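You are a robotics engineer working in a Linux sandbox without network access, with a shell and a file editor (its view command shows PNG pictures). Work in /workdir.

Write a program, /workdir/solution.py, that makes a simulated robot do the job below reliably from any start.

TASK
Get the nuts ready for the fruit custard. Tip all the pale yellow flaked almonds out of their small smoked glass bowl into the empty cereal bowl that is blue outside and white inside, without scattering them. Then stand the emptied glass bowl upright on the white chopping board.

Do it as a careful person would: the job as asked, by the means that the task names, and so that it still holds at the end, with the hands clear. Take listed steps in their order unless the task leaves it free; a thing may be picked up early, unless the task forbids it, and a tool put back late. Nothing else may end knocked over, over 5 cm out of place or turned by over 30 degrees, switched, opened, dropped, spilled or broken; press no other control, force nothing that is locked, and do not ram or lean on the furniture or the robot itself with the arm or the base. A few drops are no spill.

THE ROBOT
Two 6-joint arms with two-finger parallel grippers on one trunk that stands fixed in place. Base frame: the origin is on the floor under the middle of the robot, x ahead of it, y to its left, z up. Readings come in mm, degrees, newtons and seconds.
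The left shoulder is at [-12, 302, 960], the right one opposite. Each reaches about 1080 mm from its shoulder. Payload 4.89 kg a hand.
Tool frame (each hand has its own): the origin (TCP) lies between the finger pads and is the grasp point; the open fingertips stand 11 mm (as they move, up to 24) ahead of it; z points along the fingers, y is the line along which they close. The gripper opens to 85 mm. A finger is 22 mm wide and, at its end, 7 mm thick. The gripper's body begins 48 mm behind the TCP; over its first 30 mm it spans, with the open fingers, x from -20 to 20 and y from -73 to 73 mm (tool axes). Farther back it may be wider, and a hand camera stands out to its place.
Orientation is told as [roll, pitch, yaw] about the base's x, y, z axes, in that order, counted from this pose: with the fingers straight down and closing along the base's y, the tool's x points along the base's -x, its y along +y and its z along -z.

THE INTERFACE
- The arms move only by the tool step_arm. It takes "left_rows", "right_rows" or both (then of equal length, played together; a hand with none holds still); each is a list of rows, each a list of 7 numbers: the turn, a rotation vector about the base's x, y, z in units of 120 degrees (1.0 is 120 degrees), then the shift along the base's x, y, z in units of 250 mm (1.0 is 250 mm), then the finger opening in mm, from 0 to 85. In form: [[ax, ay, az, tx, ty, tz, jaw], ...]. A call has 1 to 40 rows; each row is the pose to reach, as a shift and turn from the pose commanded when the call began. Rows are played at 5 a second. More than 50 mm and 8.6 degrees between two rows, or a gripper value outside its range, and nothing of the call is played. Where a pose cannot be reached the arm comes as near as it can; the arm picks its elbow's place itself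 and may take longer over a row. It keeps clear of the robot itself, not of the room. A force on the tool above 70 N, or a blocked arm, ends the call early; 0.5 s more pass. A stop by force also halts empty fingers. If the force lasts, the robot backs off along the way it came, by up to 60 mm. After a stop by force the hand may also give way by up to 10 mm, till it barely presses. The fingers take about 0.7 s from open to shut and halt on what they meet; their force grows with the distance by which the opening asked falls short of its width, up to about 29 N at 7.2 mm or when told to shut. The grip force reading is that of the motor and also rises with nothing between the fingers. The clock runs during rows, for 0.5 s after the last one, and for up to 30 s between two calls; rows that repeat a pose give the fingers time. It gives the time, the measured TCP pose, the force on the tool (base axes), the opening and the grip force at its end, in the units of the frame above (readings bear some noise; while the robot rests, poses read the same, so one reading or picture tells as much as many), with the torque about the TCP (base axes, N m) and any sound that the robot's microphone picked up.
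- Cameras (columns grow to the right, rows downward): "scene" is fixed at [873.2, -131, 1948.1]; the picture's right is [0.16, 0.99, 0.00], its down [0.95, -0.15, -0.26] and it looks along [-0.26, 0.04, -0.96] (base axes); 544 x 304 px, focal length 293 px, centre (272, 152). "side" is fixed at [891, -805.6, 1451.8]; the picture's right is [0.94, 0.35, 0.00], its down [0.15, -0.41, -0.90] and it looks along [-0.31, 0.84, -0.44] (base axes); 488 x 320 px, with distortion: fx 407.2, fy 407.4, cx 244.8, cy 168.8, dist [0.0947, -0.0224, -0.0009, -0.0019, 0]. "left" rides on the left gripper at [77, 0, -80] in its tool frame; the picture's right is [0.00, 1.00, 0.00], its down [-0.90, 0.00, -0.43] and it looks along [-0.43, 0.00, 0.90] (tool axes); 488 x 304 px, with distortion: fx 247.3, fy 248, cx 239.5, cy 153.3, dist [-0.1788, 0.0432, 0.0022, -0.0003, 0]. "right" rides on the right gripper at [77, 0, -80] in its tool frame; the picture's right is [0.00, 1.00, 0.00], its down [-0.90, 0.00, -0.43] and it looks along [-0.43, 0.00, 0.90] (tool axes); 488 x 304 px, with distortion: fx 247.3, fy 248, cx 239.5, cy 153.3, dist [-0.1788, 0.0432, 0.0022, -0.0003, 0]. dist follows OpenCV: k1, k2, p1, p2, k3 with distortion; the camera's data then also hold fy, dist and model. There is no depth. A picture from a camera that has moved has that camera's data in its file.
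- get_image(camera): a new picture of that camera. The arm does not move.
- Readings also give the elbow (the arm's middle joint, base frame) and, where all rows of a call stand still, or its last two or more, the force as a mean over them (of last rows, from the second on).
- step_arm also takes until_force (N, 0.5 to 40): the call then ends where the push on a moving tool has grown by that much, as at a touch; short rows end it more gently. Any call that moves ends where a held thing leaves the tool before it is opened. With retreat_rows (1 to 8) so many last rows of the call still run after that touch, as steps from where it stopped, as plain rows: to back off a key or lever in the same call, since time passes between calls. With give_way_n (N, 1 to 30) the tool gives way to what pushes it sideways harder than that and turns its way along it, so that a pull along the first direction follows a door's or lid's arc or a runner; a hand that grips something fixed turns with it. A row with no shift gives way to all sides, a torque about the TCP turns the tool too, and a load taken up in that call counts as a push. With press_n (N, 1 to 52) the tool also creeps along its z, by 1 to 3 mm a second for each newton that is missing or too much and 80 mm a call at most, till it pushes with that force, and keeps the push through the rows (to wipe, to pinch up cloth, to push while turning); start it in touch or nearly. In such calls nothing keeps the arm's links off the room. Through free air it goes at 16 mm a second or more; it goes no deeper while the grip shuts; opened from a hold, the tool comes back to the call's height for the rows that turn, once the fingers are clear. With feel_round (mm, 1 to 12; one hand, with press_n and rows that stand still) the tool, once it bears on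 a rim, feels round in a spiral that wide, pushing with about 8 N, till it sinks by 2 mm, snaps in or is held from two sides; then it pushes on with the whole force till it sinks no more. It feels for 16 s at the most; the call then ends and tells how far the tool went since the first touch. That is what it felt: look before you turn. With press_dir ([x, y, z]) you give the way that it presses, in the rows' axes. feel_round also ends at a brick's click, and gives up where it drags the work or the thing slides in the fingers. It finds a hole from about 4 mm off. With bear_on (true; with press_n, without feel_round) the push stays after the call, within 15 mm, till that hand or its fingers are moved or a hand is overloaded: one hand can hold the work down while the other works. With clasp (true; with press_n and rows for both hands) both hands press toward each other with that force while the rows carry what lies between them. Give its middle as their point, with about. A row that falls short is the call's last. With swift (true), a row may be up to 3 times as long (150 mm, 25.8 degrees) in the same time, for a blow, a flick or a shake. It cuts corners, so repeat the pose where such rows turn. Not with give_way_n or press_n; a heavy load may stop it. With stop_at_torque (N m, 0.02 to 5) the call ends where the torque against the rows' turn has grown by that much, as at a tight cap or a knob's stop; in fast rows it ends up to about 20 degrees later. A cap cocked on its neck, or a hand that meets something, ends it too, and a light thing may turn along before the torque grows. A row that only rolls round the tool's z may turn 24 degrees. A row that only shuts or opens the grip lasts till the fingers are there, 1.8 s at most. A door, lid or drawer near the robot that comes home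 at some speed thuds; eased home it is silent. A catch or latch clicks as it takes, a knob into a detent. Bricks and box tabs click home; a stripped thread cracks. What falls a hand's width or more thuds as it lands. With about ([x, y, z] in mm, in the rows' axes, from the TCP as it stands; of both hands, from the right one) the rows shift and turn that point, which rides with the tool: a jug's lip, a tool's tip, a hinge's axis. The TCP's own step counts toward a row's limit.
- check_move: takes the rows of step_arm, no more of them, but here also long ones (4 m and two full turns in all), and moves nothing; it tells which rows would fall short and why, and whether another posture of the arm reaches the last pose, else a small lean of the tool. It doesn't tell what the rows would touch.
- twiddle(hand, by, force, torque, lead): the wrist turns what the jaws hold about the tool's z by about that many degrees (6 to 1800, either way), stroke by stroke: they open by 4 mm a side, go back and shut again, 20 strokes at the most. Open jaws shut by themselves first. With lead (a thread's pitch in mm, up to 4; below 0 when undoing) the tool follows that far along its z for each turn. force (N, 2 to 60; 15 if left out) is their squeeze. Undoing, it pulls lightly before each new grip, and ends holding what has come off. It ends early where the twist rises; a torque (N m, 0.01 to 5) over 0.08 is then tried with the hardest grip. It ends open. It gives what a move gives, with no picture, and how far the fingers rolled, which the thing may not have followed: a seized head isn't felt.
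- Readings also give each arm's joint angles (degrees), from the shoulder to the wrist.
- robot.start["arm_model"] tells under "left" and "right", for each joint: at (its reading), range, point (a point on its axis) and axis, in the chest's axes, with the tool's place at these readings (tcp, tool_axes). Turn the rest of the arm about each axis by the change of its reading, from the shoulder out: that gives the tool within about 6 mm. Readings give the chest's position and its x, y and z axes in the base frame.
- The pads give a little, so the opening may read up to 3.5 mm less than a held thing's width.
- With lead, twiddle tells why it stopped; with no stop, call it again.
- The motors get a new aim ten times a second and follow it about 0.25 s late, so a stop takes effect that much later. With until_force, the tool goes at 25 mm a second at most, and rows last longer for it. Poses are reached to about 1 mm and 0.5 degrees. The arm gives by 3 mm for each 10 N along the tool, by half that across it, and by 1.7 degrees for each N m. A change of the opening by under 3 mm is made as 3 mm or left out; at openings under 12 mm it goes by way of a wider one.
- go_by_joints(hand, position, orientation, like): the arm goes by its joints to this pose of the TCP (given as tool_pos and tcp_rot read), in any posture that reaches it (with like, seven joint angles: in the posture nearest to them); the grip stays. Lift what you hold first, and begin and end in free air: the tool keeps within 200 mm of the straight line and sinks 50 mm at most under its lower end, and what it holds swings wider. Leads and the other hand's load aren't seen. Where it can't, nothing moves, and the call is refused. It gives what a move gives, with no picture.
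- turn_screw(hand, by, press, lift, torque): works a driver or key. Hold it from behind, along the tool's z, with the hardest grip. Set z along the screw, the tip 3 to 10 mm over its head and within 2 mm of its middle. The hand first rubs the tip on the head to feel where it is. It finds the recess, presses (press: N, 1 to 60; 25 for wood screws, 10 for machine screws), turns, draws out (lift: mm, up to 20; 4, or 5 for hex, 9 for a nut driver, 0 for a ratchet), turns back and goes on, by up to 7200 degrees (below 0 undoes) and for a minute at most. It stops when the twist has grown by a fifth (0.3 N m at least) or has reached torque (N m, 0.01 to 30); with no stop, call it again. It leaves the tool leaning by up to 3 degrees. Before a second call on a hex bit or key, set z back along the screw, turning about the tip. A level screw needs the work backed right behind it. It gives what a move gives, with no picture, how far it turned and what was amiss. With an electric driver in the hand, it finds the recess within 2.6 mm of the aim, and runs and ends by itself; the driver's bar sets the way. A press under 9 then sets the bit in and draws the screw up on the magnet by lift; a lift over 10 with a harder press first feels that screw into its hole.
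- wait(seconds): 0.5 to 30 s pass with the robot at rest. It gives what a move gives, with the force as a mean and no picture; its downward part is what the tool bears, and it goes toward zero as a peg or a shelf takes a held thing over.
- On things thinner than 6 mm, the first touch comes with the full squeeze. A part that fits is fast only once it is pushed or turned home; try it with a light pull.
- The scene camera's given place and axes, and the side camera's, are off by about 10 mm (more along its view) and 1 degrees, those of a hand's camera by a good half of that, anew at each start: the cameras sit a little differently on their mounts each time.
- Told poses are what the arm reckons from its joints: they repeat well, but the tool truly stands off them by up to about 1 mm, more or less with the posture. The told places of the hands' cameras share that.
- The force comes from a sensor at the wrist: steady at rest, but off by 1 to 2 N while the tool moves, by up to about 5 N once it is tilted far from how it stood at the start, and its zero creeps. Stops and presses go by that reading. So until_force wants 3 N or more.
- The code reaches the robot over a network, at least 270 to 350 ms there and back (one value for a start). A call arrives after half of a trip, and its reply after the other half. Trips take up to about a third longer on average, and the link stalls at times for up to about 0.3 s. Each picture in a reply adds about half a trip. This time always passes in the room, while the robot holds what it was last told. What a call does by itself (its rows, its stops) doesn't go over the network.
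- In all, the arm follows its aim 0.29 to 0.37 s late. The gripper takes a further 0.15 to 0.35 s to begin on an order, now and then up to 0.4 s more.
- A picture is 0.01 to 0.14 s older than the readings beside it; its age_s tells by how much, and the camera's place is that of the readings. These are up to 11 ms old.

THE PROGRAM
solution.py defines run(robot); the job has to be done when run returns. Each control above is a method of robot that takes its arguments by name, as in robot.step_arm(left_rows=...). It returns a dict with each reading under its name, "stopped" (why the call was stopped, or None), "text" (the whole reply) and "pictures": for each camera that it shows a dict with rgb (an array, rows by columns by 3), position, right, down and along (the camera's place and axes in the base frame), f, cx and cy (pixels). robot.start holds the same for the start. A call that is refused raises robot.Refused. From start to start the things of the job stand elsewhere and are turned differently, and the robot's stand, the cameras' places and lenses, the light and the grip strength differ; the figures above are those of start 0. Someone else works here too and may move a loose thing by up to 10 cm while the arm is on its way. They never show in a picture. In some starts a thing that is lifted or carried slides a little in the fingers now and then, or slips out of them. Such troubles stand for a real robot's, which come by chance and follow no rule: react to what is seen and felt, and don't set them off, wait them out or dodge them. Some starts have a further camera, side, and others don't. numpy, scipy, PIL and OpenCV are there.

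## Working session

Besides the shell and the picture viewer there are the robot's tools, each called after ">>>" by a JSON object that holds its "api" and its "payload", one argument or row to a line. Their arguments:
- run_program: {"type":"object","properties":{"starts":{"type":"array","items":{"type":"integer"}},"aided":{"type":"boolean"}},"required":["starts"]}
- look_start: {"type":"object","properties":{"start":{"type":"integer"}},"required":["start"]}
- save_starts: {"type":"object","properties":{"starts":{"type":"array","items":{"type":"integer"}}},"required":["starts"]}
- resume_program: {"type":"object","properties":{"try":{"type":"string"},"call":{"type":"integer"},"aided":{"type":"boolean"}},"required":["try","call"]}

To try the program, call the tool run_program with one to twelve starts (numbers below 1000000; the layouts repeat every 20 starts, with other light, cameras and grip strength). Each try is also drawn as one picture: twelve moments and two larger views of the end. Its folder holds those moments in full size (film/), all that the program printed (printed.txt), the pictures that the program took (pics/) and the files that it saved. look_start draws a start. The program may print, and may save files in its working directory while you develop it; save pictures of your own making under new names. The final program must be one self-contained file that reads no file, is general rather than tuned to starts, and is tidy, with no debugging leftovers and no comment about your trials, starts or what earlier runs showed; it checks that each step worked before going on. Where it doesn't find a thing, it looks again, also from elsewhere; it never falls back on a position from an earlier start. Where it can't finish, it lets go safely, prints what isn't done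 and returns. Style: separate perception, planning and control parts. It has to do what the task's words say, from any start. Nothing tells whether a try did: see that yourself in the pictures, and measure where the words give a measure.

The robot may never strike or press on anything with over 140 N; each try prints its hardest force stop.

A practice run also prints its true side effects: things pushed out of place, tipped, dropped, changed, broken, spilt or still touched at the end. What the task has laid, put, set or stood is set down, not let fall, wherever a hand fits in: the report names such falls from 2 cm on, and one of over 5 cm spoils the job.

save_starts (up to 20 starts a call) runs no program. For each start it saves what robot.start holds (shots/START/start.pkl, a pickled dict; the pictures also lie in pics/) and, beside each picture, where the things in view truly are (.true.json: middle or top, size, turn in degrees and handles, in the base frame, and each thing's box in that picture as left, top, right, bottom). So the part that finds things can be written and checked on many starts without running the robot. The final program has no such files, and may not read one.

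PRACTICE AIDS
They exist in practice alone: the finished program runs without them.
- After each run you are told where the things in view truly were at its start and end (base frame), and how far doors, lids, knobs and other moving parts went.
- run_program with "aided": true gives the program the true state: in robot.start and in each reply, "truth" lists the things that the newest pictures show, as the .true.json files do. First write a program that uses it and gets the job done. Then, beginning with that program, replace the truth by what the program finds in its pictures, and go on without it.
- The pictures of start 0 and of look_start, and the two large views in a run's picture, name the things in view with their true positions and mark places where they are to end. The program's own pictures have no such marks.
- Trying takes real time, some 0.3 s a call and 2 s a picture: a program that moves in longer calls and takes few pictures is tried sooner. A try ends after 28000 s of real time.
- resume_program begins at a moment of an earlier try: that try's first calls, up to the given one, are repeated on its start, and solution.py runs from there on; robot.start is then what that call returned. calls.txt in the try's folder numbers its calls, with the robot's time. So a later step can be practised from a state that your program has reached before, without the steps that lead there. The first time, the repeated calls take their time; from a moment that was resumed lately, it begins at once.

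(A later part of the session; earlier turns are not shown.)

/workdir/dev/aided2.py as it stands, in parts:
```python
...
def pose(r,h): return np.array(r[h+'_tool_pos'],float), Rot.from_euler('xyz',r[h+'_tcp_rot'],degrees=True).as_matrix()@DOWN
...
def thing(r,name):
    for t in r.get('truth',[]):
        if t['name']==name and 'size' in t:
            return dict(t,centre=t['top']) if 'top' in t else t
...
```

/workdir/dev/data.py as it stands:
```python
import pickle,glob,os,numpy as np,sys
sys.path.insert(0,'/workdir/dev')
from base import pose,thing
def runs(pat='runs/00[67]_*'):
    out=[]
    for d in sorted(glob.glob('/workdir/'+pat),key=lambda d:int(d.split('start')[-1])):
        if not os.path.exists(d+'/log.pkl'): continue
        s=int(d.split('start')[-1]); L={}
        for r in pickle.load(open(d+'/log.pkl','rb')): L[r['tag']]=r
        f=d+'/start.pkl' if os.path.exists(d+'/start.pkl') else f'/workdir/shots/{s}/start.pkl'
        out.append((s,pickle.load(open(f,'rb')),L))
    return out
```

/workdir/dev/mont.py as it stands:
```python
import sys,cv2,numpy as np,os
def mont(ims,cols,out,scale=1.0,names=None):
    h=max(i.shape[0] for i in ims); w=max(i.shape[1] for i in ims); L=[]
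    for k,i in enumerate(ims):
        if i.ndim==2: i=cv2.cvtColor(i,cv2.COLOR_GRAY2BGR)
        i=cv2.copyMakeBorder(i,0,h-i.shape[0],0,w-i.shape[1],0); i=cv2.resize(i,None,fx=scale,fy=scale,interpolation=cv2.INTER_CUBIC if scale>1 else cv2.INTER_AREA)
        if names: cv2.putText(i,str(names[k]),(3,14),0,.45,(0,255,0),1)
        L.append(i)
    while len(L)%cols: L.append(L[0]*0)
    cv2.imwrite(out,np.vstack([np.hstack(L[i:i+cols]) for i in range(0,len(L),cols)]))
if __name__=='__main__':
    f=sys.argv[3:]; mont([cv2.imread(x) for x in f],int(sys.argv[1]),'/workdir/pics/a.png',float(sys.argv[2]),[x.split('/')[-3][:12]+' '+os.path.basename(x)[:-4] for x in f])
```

View /workdir/pics/a.png

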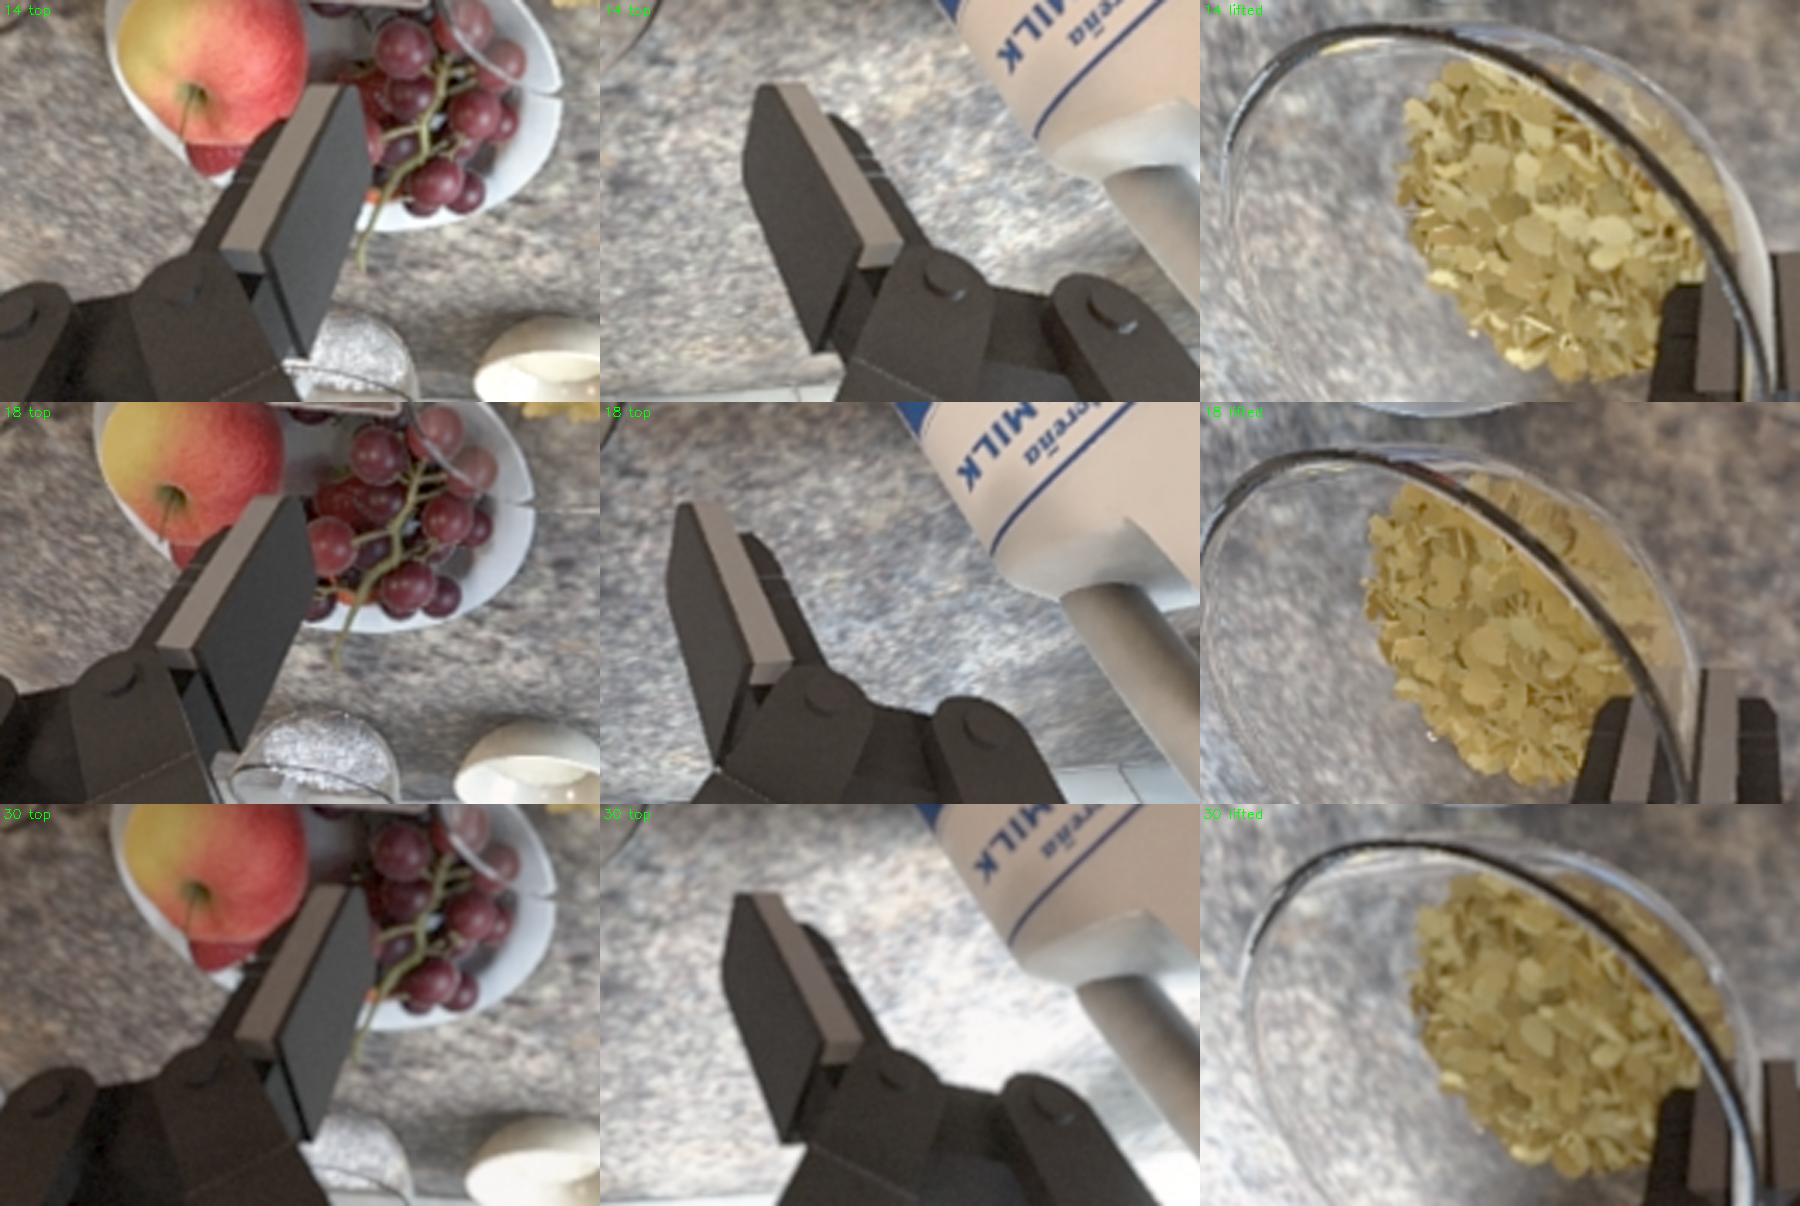

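```bash
cd /workdir/dev; cat > p0.py <<'E'
import itertools
import cv2
import numpy as np
from scipy.spatial.transform import Rotation
UP=np.array([0,0,1.])
def unit_ring(n):
    a=np.arange(n)*2*np.pi/n
    return np.column_stack([np.cos(a),np.sin(a),np.zeros(n)])
class View:
    def __init__(s,picture,mount=None,opening=85.):
        s.rgb=picture['rgb']; s.axes=np.array([picture['right'],picture['down'],picture['along']],float)
        s.position=np.array(picture['position'],float); s.f=(picture['f'],picture.get('fy',picture['f'])); s.c=(picture['cx'],picture['cy'])
        s.dist=np.array(picture.get('dist',np.zeros(5)),float)
        g=s.rgb.astype(np.float32).mean(axis=2)
        s.light=np.log(cv2.GaussianBlur(g,(0,0),.7)+6)
        if mount is not None:
            s.R=s.axes.T@mount['axes']; s.p=s.position-s.R@mount['pos']; s.position=s.position+s.R@mount['shift']
    def project(s,P):
        c=(P-s.position)@s.axes.T; z=np.maximum(c[...,2],1); x=c[...,0]/z; y=c[...,1]/z; r=x*x+y*y
        k1,k2,p1,p2,k3=s.dist; g=1+r*(k1+r*(k2+r*k3))
        u=s.f[0]*(x*g+2*p1*x*y+p2*(r+2*x*x))+s.c[0]; v=s.f[1]*(y*g+p1*(r+2*y*y)+2*p2*x*y)+s.c[1]
        bad=(c[...,2]<10)|(r>2.5)
        return np.where(bad,-9,u).astype(np.float32),np.where(bad,-9,v).astype(np.float32)
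    def sample(s,img,P):
        u,v=s.project(P)
        out=cv2.remap(img,u.reshape(-1,u.shape[-1]),v.reshape(-1,u.shape[-1]),cv2.INTER_LINEAR,borderValue=(np.nan,)*3)
        return out.reshape(u.shape+img.shape[2:])
def search(score,start,spans,steps,rounds=3):
    best=np.array(start,float); spans=np.array(spans,float); steps=np.array(steps,float)
    for _ in range(rounds+1):
        ax=[np.arange(-round(a/b),round(a/b)+1)*b for a,b in zip(spans,steps)]
        C=best+np.array(list(itertools.product(*ax)))
        S=np.concatenate([score(C[i:i+1000]) for i in range(0,len(C),1000)])
        best=C[S.argmax()]; spans=np.where(spans>0,steps,0); steps=steps/2
    return best,S.max()
def mount_of(start):
    from base import pose
    P=start['pictures']['right']; p,R=pose(start,'right')
    return dict(axes=np.array([P['right'],P['down'],P['along']])@R,pos=R.T@(P['position']-p),shift=np.zeros(3))
E
cat > t2.py <<'E'
from data import *; from p0 import *
from mont import mont
def pad_edges(o,tip=11,length=37.5,rub=1.0,th=7.5):
    P=[];N=[]
    for s in (-1,1):
        y=s*o/2
        for a,b,n,k in (((-9,y,tip),(9,y,tip),(0,0,1),10),((-11,y,tip-2),(-11,y,tip-33),(-1,0,0),14),
                      ((11,y+s*rub,tip-2),(11,y+s*rub,tip-length+2),(0,s,0),14),((11,y+s*th,tip-12),(11,y+s*th,tip-length+2),(0,-s,0),10)):
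            P+=list(np.linspace(a,b,k)); N+=[n]*k
    return np.array(P),np.array(N,float)
def calib(views,**kw):
    P,N=pad_edges(85.2,**kw)
    def score(C):
        t=0
        for v in views:
            W=(P-C[:,None])@v.R.T+v.p; n=N@v.R.T
            ray=W.mean(0)-v.position; ray/=np.linalg.norm(ray,axis=1)[:,None]; 
            n=n/np.linalg.norm(np.cross(n,ray),axis=1)[:,None]*0.7
            t=t+np.nan_to_num(np.tanh((v.sample(v.light,W+n)-v.sample(v.light,W-n))/.5)).mean(1)
        return t/len(views)
    return search(score,[0,0,0],[12,12,14],[1.5,1.5,2])
def rim(views,c0,r=53.5,w=2.2,spans=(12,12,12)):
    U=unit_ring(90)
    def score(C):
        t=0
        for v in views:
            W=C[:,None]+U*r; ray=c0+U*r-v.position; n=np.cross(ray,np.cross(UP,U)); n*=w/np.linalg.norm(n,axis=1)[:,None]
            m=v.sample(v.light,W); d=np.minimum(v.sample(v.light,W+n),v.sample(v.light,W-n))-m
            t=t+np.nan_to_num(np.tanh(np.maximum(d,-.05)/.5)).mean(1)
        return t/len(views)
    return search(score,c0,spans,[1.5,1.5,2])
if __name__=='__main__':
  E=[];ims=[];n=[]
  for s,st,L in runs():
    m=mount_of(st); pic=lambda t:L[t]['pictures']['right']
    V=[View(p,m) for p in (st['pictures']['right'],pic('cereal'),pic('top'))]
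    d,sc=calib(V); d1,_=calib(V[:1]); 
    g=np.array(thing(L['top'],'smoked glass bowl')['centre']); g[2]=953
    row=[]
    for sh in (np.zeros(3),d):
        m['shift']=sh
        for t in ('top','far','near'):
            c,k=rim([View(pic(t),m)],g); row+=list(c-g)+[k]
    E.append(row); print(s,d.round(1),round(sc,2),(d1-d).round(1),np.round(row[12:],2))
  np.set_printoptions(suppress=True,linewidth=200); E=np.array(E); print(E.mean(0).round(1)); print(E.std(0).round(1))
E
python3 -c "
import numpy as np; np.set_printoptions(suppress=True,linewidth=220); import runpy; runpy.run_path('t2.py',run_name='__main__')"
```

```text
1 [ 4.1 -2.2  1. ] 0.7 [0.  0.  0.2] [-3.56 -2.62  0.    0.31 -0.38 -2.06  1.75  0.4  -1.12 -1.88  0.75  0.44]
2 [2.4 0.  5. ] 0.77 [ 0.  -0.2 -0.8] [-2.62  2.25  0.    0.34 -2.62 -0.56 -1.25  0.44 -1.88 -0.38 -2.    0.46]
3 [ 6.2 -1.7 -7.2] 0.63 [-0.2  0.   0. ] [-1.88 -0.75  1.    0.43 -0.19 -1.31  1.25  0.53 -0.56 -1.5   0.25  0.52]
4 [-2.6 -2.8  0.5] 0.72 [0.2 0.  0.2] [-2.25 -1.69  0.    0.31 -1.12 -1.12  1.    0.4  -1.31 -1.12 -0.5   0.4 ]
5 [ 4.5 -4.3  4.2] 0.75 [ 0.2  0.  -0.2] [-2.62 -0.38  0.25  0.41 -0.19 -0.56  0.5   0.56  0.   -0.56 -1.25  0.52]
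6 [ 6.2 -3.9 -7. ] 0.75 [ 0.2  0.  -0.5] [-1.88 -1.5   1.    0.28 -1.5  -2.25  0.    0.37 -1.5  -2.25 -1.25  0.42]
7 [-0.4  1.9  5. ] 0.66 [ 0.2  0.  -0.2] [-1.12 -0.56 -0.25  0.33 -0.56  0.19 -0.5   0.43 -0.94 -0.56 -1.75  0.48]
8 [ 0.4 -2.4 -1.2] 0.75 [ 0.  -0.2  0. ] [-2.81 -0.56 -0.25  0.39 -0.94 -0.94  1.    0.51 -1.12 -0.38 -0.25  0.49]
9 [ 1.5  2.1 -4.5] 0.74 [ 0.2  0.  -0.5] [-2.25 -0.94  0.5   0.22 -2.44 -3.38  0.25  0.33 -1.5  -2.81 -0.5   0.38]
11 [ 0.4 -0.8  1.2] 0.79 [0. 0. 0.] [-1.5  -0.75 -0.25  0.35 -1.12 -0.94  0.    0.46 -0.94 -0.94 -1.5   0.48]
12 [ 7.1 -1.1 -6.8] 0.76 [0.2 0.  0. ] [-3.   -0.19 -0.5   0.26 -2.06 -1.12  0.5   0.34 -1.69 -0.94 -0.75  0.4 ]
13 [ 1.5  5.4 -6. ] 0.76 [ 0.2 -0.2 -0.5] [-2.62 -0.75 -0.5   0.28 -2.06 -2.06 -1.    0.37 -1.88 -1.5  -2.5   0.43]
14 [ 1.9 -3.4 -5. ] 0.77 [ 0.   0.  -0.2] [-2.06  0.56  1.5   0.37 -0.94  0.56  0.75  0.42 -0.75  0.56  0.25  0.45]
15 [-4.3 -4.3 -0.5] 0.79 [0. 0. 0.] [-2.25 -1.31  0.75  0.39 -0.56 -0.56  1.5   0.42 -0.38 -0.56  0.5   0.4 ]
16 [ 3.2  0.9 -2.5] 0.72 [ 0.   0.  -0.5] [-2.81  0.75 -1.    0.33 -1.88 -4.12 -2.5   0.42 -0.94 -3.38 -3.75  0.47]
17 [-4.7 -6.8  3.2] 0.81 [ 0.2 -0.2 -0.2] [-2.62 -0.19 -0.25  0.39 -1.12 -1.12  0.25  0.47 -1.12 -0.94 -0.25  0.44]
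18 [ 7.1  8.8 -8.8] 0.79 [ 0.   0.  -0.2] [-1.88  0.56  0.    0.33 -2.06 -0.56 -1.    0.39 -1.69 -0.38 -1.75  0.41]
19 [-0.4 -5.8 -2.8] 0.75 [ 0.2  0.  -1. ] [-1.88  0.56 -1.    0.39 -1.5  -1.69 -3.25  0.45 -1.12 -1.88 -3.    0.45]
20 [ 0.2  4.9 16.5] 0.7 [0. 0. 0.] [-1.69 -2.81 -0.5   0.42 -0.38 -2.44  1.5   0.5  -0.38 -2.62 -0.75  0.48]
21 [ 6.6 -1.7 -4.8] 0.8 [ 0.   0.  -0.2] [-3.19 -2.25 -0.5   0.35 -0.19 -3.19  1.25  0.42 -0.56 -2.81  0.5   0.42]
22 [2.2 5.6 8. ] 0.75 [0.2 0.  0. ] [-2.25 -1.88 -1.25  0.32  0.   -1.69  0.5   0.43 -0.19 -1.69 -1.    0.47]
23 [ 5.8  0.4 -5. ] 0.79 [0. 0. 0.] [-3.19  0.38  0.5   0.4  -1.69 -1.5  -0.25  0.48 -1.31 -1.5  -1.    0.47]
30 [  8.1  -1.3 -14.2] 0.72 [ 0.   0.  -0.2] [-2.25 -1.31 -0.25  0.25 -1.69 -1.88 -1.75  0.36 -1.31 -1.88 -2.25  0.37]
[ 0.3 -0.1 -0.9  0.3 -1.9  0.9 -1.6  0.4 -1.7  1.  -2.7  0.4 -2.4 -0.7 -0.   0.3 -1.2 -1.5  0.   0.4 -1.1 -1.4 -1.   0.4]
[4.1 4.1 5.8 0.1 3.2 3.9 6.4 0.1 3.3 3.9 6.  0.1 0.6 1.2 0.7 0.1 0.8 1.1 1.3 0.1 0.5 0.9 1.1 0. ]
```

>>> {"api": "save_starts", "payload": {
  "starts": [100,101,102,103,104,105,106,107,108,109,110,111,112,113,114,115,116,117,118,119]
}}

```text
shots/100: start.pkl, pics/000_scene.true.json, pics/000_right.true.json, pics/000_left.true.json, pics/000_side.true.json
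shots/101: start.pkl, pics/000_scene.true.json, pics/000_right.true.json, pics/000_left.true.json, pics/000_side.true.json
shots/102: start.pkl, pics/000_scene.true.json, pics/000_right.true.json, pics/000_left.true.json, pics/000_side.true.json
shots/103: start.pkl, pics/000_scene.true.json, pics/000_right.true.json, pics/000_left.true.json, pics/000_side.true.json
shots/104: start.pkl, pics/000_scene.true.json, pics/000_right.true.json, pics/000_left.true.json, pics/000_side.true.json
shots/105: start.pkl, pics/000_scene.true.json, pics/000_right.true.json, pics/000_left.true.json, pics/000_side.true.json
shots/106: start.pkl, pics/000_scene.true.json, pics/000_right.true.json, pics/000_left.true.json, pics/000_side.true.json
shots/107: start.pkl, pics/000_scene.true.json, pics/000_right.true.json, pics/000_left.true.json, pics/000_side.true.json
shots/108: start.pkl, pics/000_scene.true.json, pics/000_right.true.json, pics/000_left.true.json, pics/000_side.true.json
shots/109: start.pkl, pics/000_scene.true.json, pics/000_right.true.json, pics/000_left.true.json, pics/000_side.true.json
shots/110: start.pkl, pics/000_scene.true.json, pics/000_right.true.json, pics/000_left.true.json, pics/000_side.true.json
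shots/111: start.pkl, pics/000_scene.true.json, pics/000_right.true.json, pics/000_left.true.json, pics/000_side.true.json
shots/112: start.pkl, pics/000_scene.true.json, pics/000_right.true.json, pics/000_left.true.json, pics/000_side.true.json
shots/113: start.pkl, pics/000_scene.true.json, pics/000_right.true.json, pics/000_left.true.json, pics/000_side.true.json
shots/114: start.pkl, pics/000_scene.true.json, pics/000_right.true.json, pics/000_left.true.json, pics/000_side.true.json
shots/115: start.pkl, pics/000_scene.true.json, pics/000_right.true.json, pics/000_left.true.json, pics/000_side.true.json
shots/116: start.pkl, pics/000_scene.true.json, pics/000_right.true.json, pics/000_left.true.json, pics/000_side.true.json
shots/117: start.pkl, pics/000_scene.true.json, pics/000_right.true.json, pics/000_left.true.json, pics/000_side.true.json
shots/118: start.pkl, pics/000_scene.true.json, pics/000_right.true.json, pics/000_left.true.json, pics/000_side.true.json
shots/119: start.pkl, pics/000_scene.true.json, pics/000_right.true.json, pics/000_left.true.json, pics/000_side.true.json
```

>>> {"api": "save_starts", "payload": {
  "starts": [120,121,122,123,124,125,126,127,128,129,130,131,132,133,134,135,136,137,138,139]
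}}

```text
shots/120: start.pkl, pics/000_scene.true.json, pics/000_right.true.json, pics/000_left.true.json, pics/000_side.true.json
shots/121: start.pkl, pics/000_scene.true.json, pics/000_right.true.json, pics/000_left.true.json, pics/000_side.true.json
shots/122: start.pkl, pics/000_scene.true.json, pics/000_right.true.json, pics/000_left.true.json, pics/000_side.true.json
shots/123: start.pkl, pics/000_scene.true.json, pics/000_right.true.json, pics/000_left.true.json, pics/000_side.true.json
shots/124: start.pkl, pics/000_scene.true.json, pics/000_right.true.json, pics/000_left.true.json, pics/000_side.true.json
shots/125: start.pkl, pics/000_scene.true.json, pics/000_right.true.json, pics/000_left.true.json, pics/000_side.true.json
shots/126: start.pkl, pics/000_scene.true.json, pics/000_right.true.json, pics/000_left.true.json, pics/000_side.true.json
shots/127: start.pkl, pics/000_scene.true.json, pics/000_right.true.json, pics/000_left.true.json, pics/000_side.true.json
shots/128: start.pkl, pics/000_scene.true.json, pics/000_right.true.json, pics/000_left.true.json, pics/000_side.true.json
shots/129: start.pkl, pics/000_scene.true.json, pics/000_right.true.json, pics/000_left.true.json, pics/000_side.true.json
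shots/130: start.pkl, pics/000_scene.true.json, pics/000_right.true.json, pics/000_left.true.json, pics/000_side.true.json
shots/131: start.pkl, pics/000_scene.true.json, pics/000_right.true.json, pics/000_left.true.json, pics/000_side.true.json
shots/132: start.pkl, pics/000_scene.true.json, pics/000_right.true.json, pics/000_left.true.json, pics/000_side.true.json
shots/133: start.pkl, pics/000_scene.true.json, pics/000_right.true.json, pics/000_left.true.json, pics/000_side.true.json
shots/134: start.pkl, pics/000_scene.true.json, pics/000_right.true.json, pics/000_left.true.json, pics/000_side.true.json
shots/135: start.pkl, pics/000_scene.true.json, pics/000_right.true.json, pics/000_left.true.json, pics/000_side.true.json
shots/136: start.pkl, pics/000_scene.true.json, pics/000_right.true.json, pics/000_left.true.json, pics/000_side.true.json
shots/137: start.pkl, pics/000_scene.true.json, pics/000_right.true.json, pics/000_left.true.json, pics/000_side.true.json
shots/138: start.pkl, pics/000_scene.true.json, pics/000_right.true.json, pics/000_left.true.json, pics/000_side.true.json
shots/139: start.pkl, pics/000_scene.true.json, pics/000_right.true.json, pics/000_left.true.json, pics/000_side.true.json
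```

```bash
cd /workdir/dev; cat >> data.py <<'E'
import json
def shots():
    out=[]
    for d in sorted(glob.glob('/workdir/shots/*'),key=lambda d:int(d.split('/')[-1])):
        T={}
        for f in glob.glob(d+'/pics/*.true.json'):
            for t in json.load(open(f))['things']:
                if 'size' in t: T[t['name']]=np.array([*t.get('centre',t.get('top'))[:2],t['yaw']])
        out.append((int(d.split('/')[-1]),pickle.load(open(d+'/start.pkl','rb')),T))
    return out
np.set_printoptions(suppress=True,linewidth=220)
E
cat > t3.py <<'E'
from data import *; from p0 import *
from mont import mont
S=shots(); print([s for s,st,T in S if 'side' not in st['pictures']])
U=unit_ring(24); disc=np.concatenate([U*r for r in (5,10,15,20)])
rows=[]
for s,st,L in runs():
    m=mount_of(st); g=np.array(thing(L['top'],'smoked glass bowl')['centre']); g[2]=922
    o=[]
    for t in ('top','near','over','cereal2'):
        v=View(L[t]['pictures']['right'],m)
        c=g if t in('top','near') else np.array(thing(L[t],'smoked glass bowl' if t=='over' else 'cereal bowl')['centre'])-[0,0,5 if t=='over' else 22]
        px=v.sample(v.rgb.astype(np.float32),(c+disc)[None])[0]; r,gg,b=np.nanmedian(px,0)
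        o+=[r,np.log(r/gg),np.log(gg/b)]
    rows.append(o)
rows=np.array(rows); print(np.percentile(rows,[0,10,50,90,100],axis=0).round(2))
def yel(rgb):
    L=np.log(cv2.GaussianBlur(rgb.astype(np.float32),(0,0),.8)+8)
    return (L[...,1]-L[...,2])-1.0*np.abs(L[...,0]-L[...,1]-.05)
ims=[]
for s,st,T in S[:60:7]:
    for c in ('scene','right'):
        rgb=st['pictures'][c]['rgb']; ims+=[rgb[...,::-1].copy(),np.clip(yel(rgb)*300,0,255).astype(np.uint8)]
mont(ims[:24],4,'/workdir/pics/a.png',.8)
E
python3 t3.py
```

```text
[]
[[114.61   0.08   0.56  99.43   0.08   0.55  74.07   0.1    0.58  54.28   0.1    0.65]
 [118.82   0.09   0.6  105.74   0.1    0.61  96.13   0.13   0.69  86.89   0.11   0.66]
 [133.16   0.17   0.72 120.9    0.18   0.74 116.92   0.24   0.82  99.51   0.24   0.83]
 [175.43   0.24   0.82 158.29   0.25   0.83 153.16   0.36   1.07 130.28   0.39   1.08]
 [185.64   0.27   0.86 173.08   0.29   0.9  166.79   0.44   1.2  138.31   0.46   1.31]]
```

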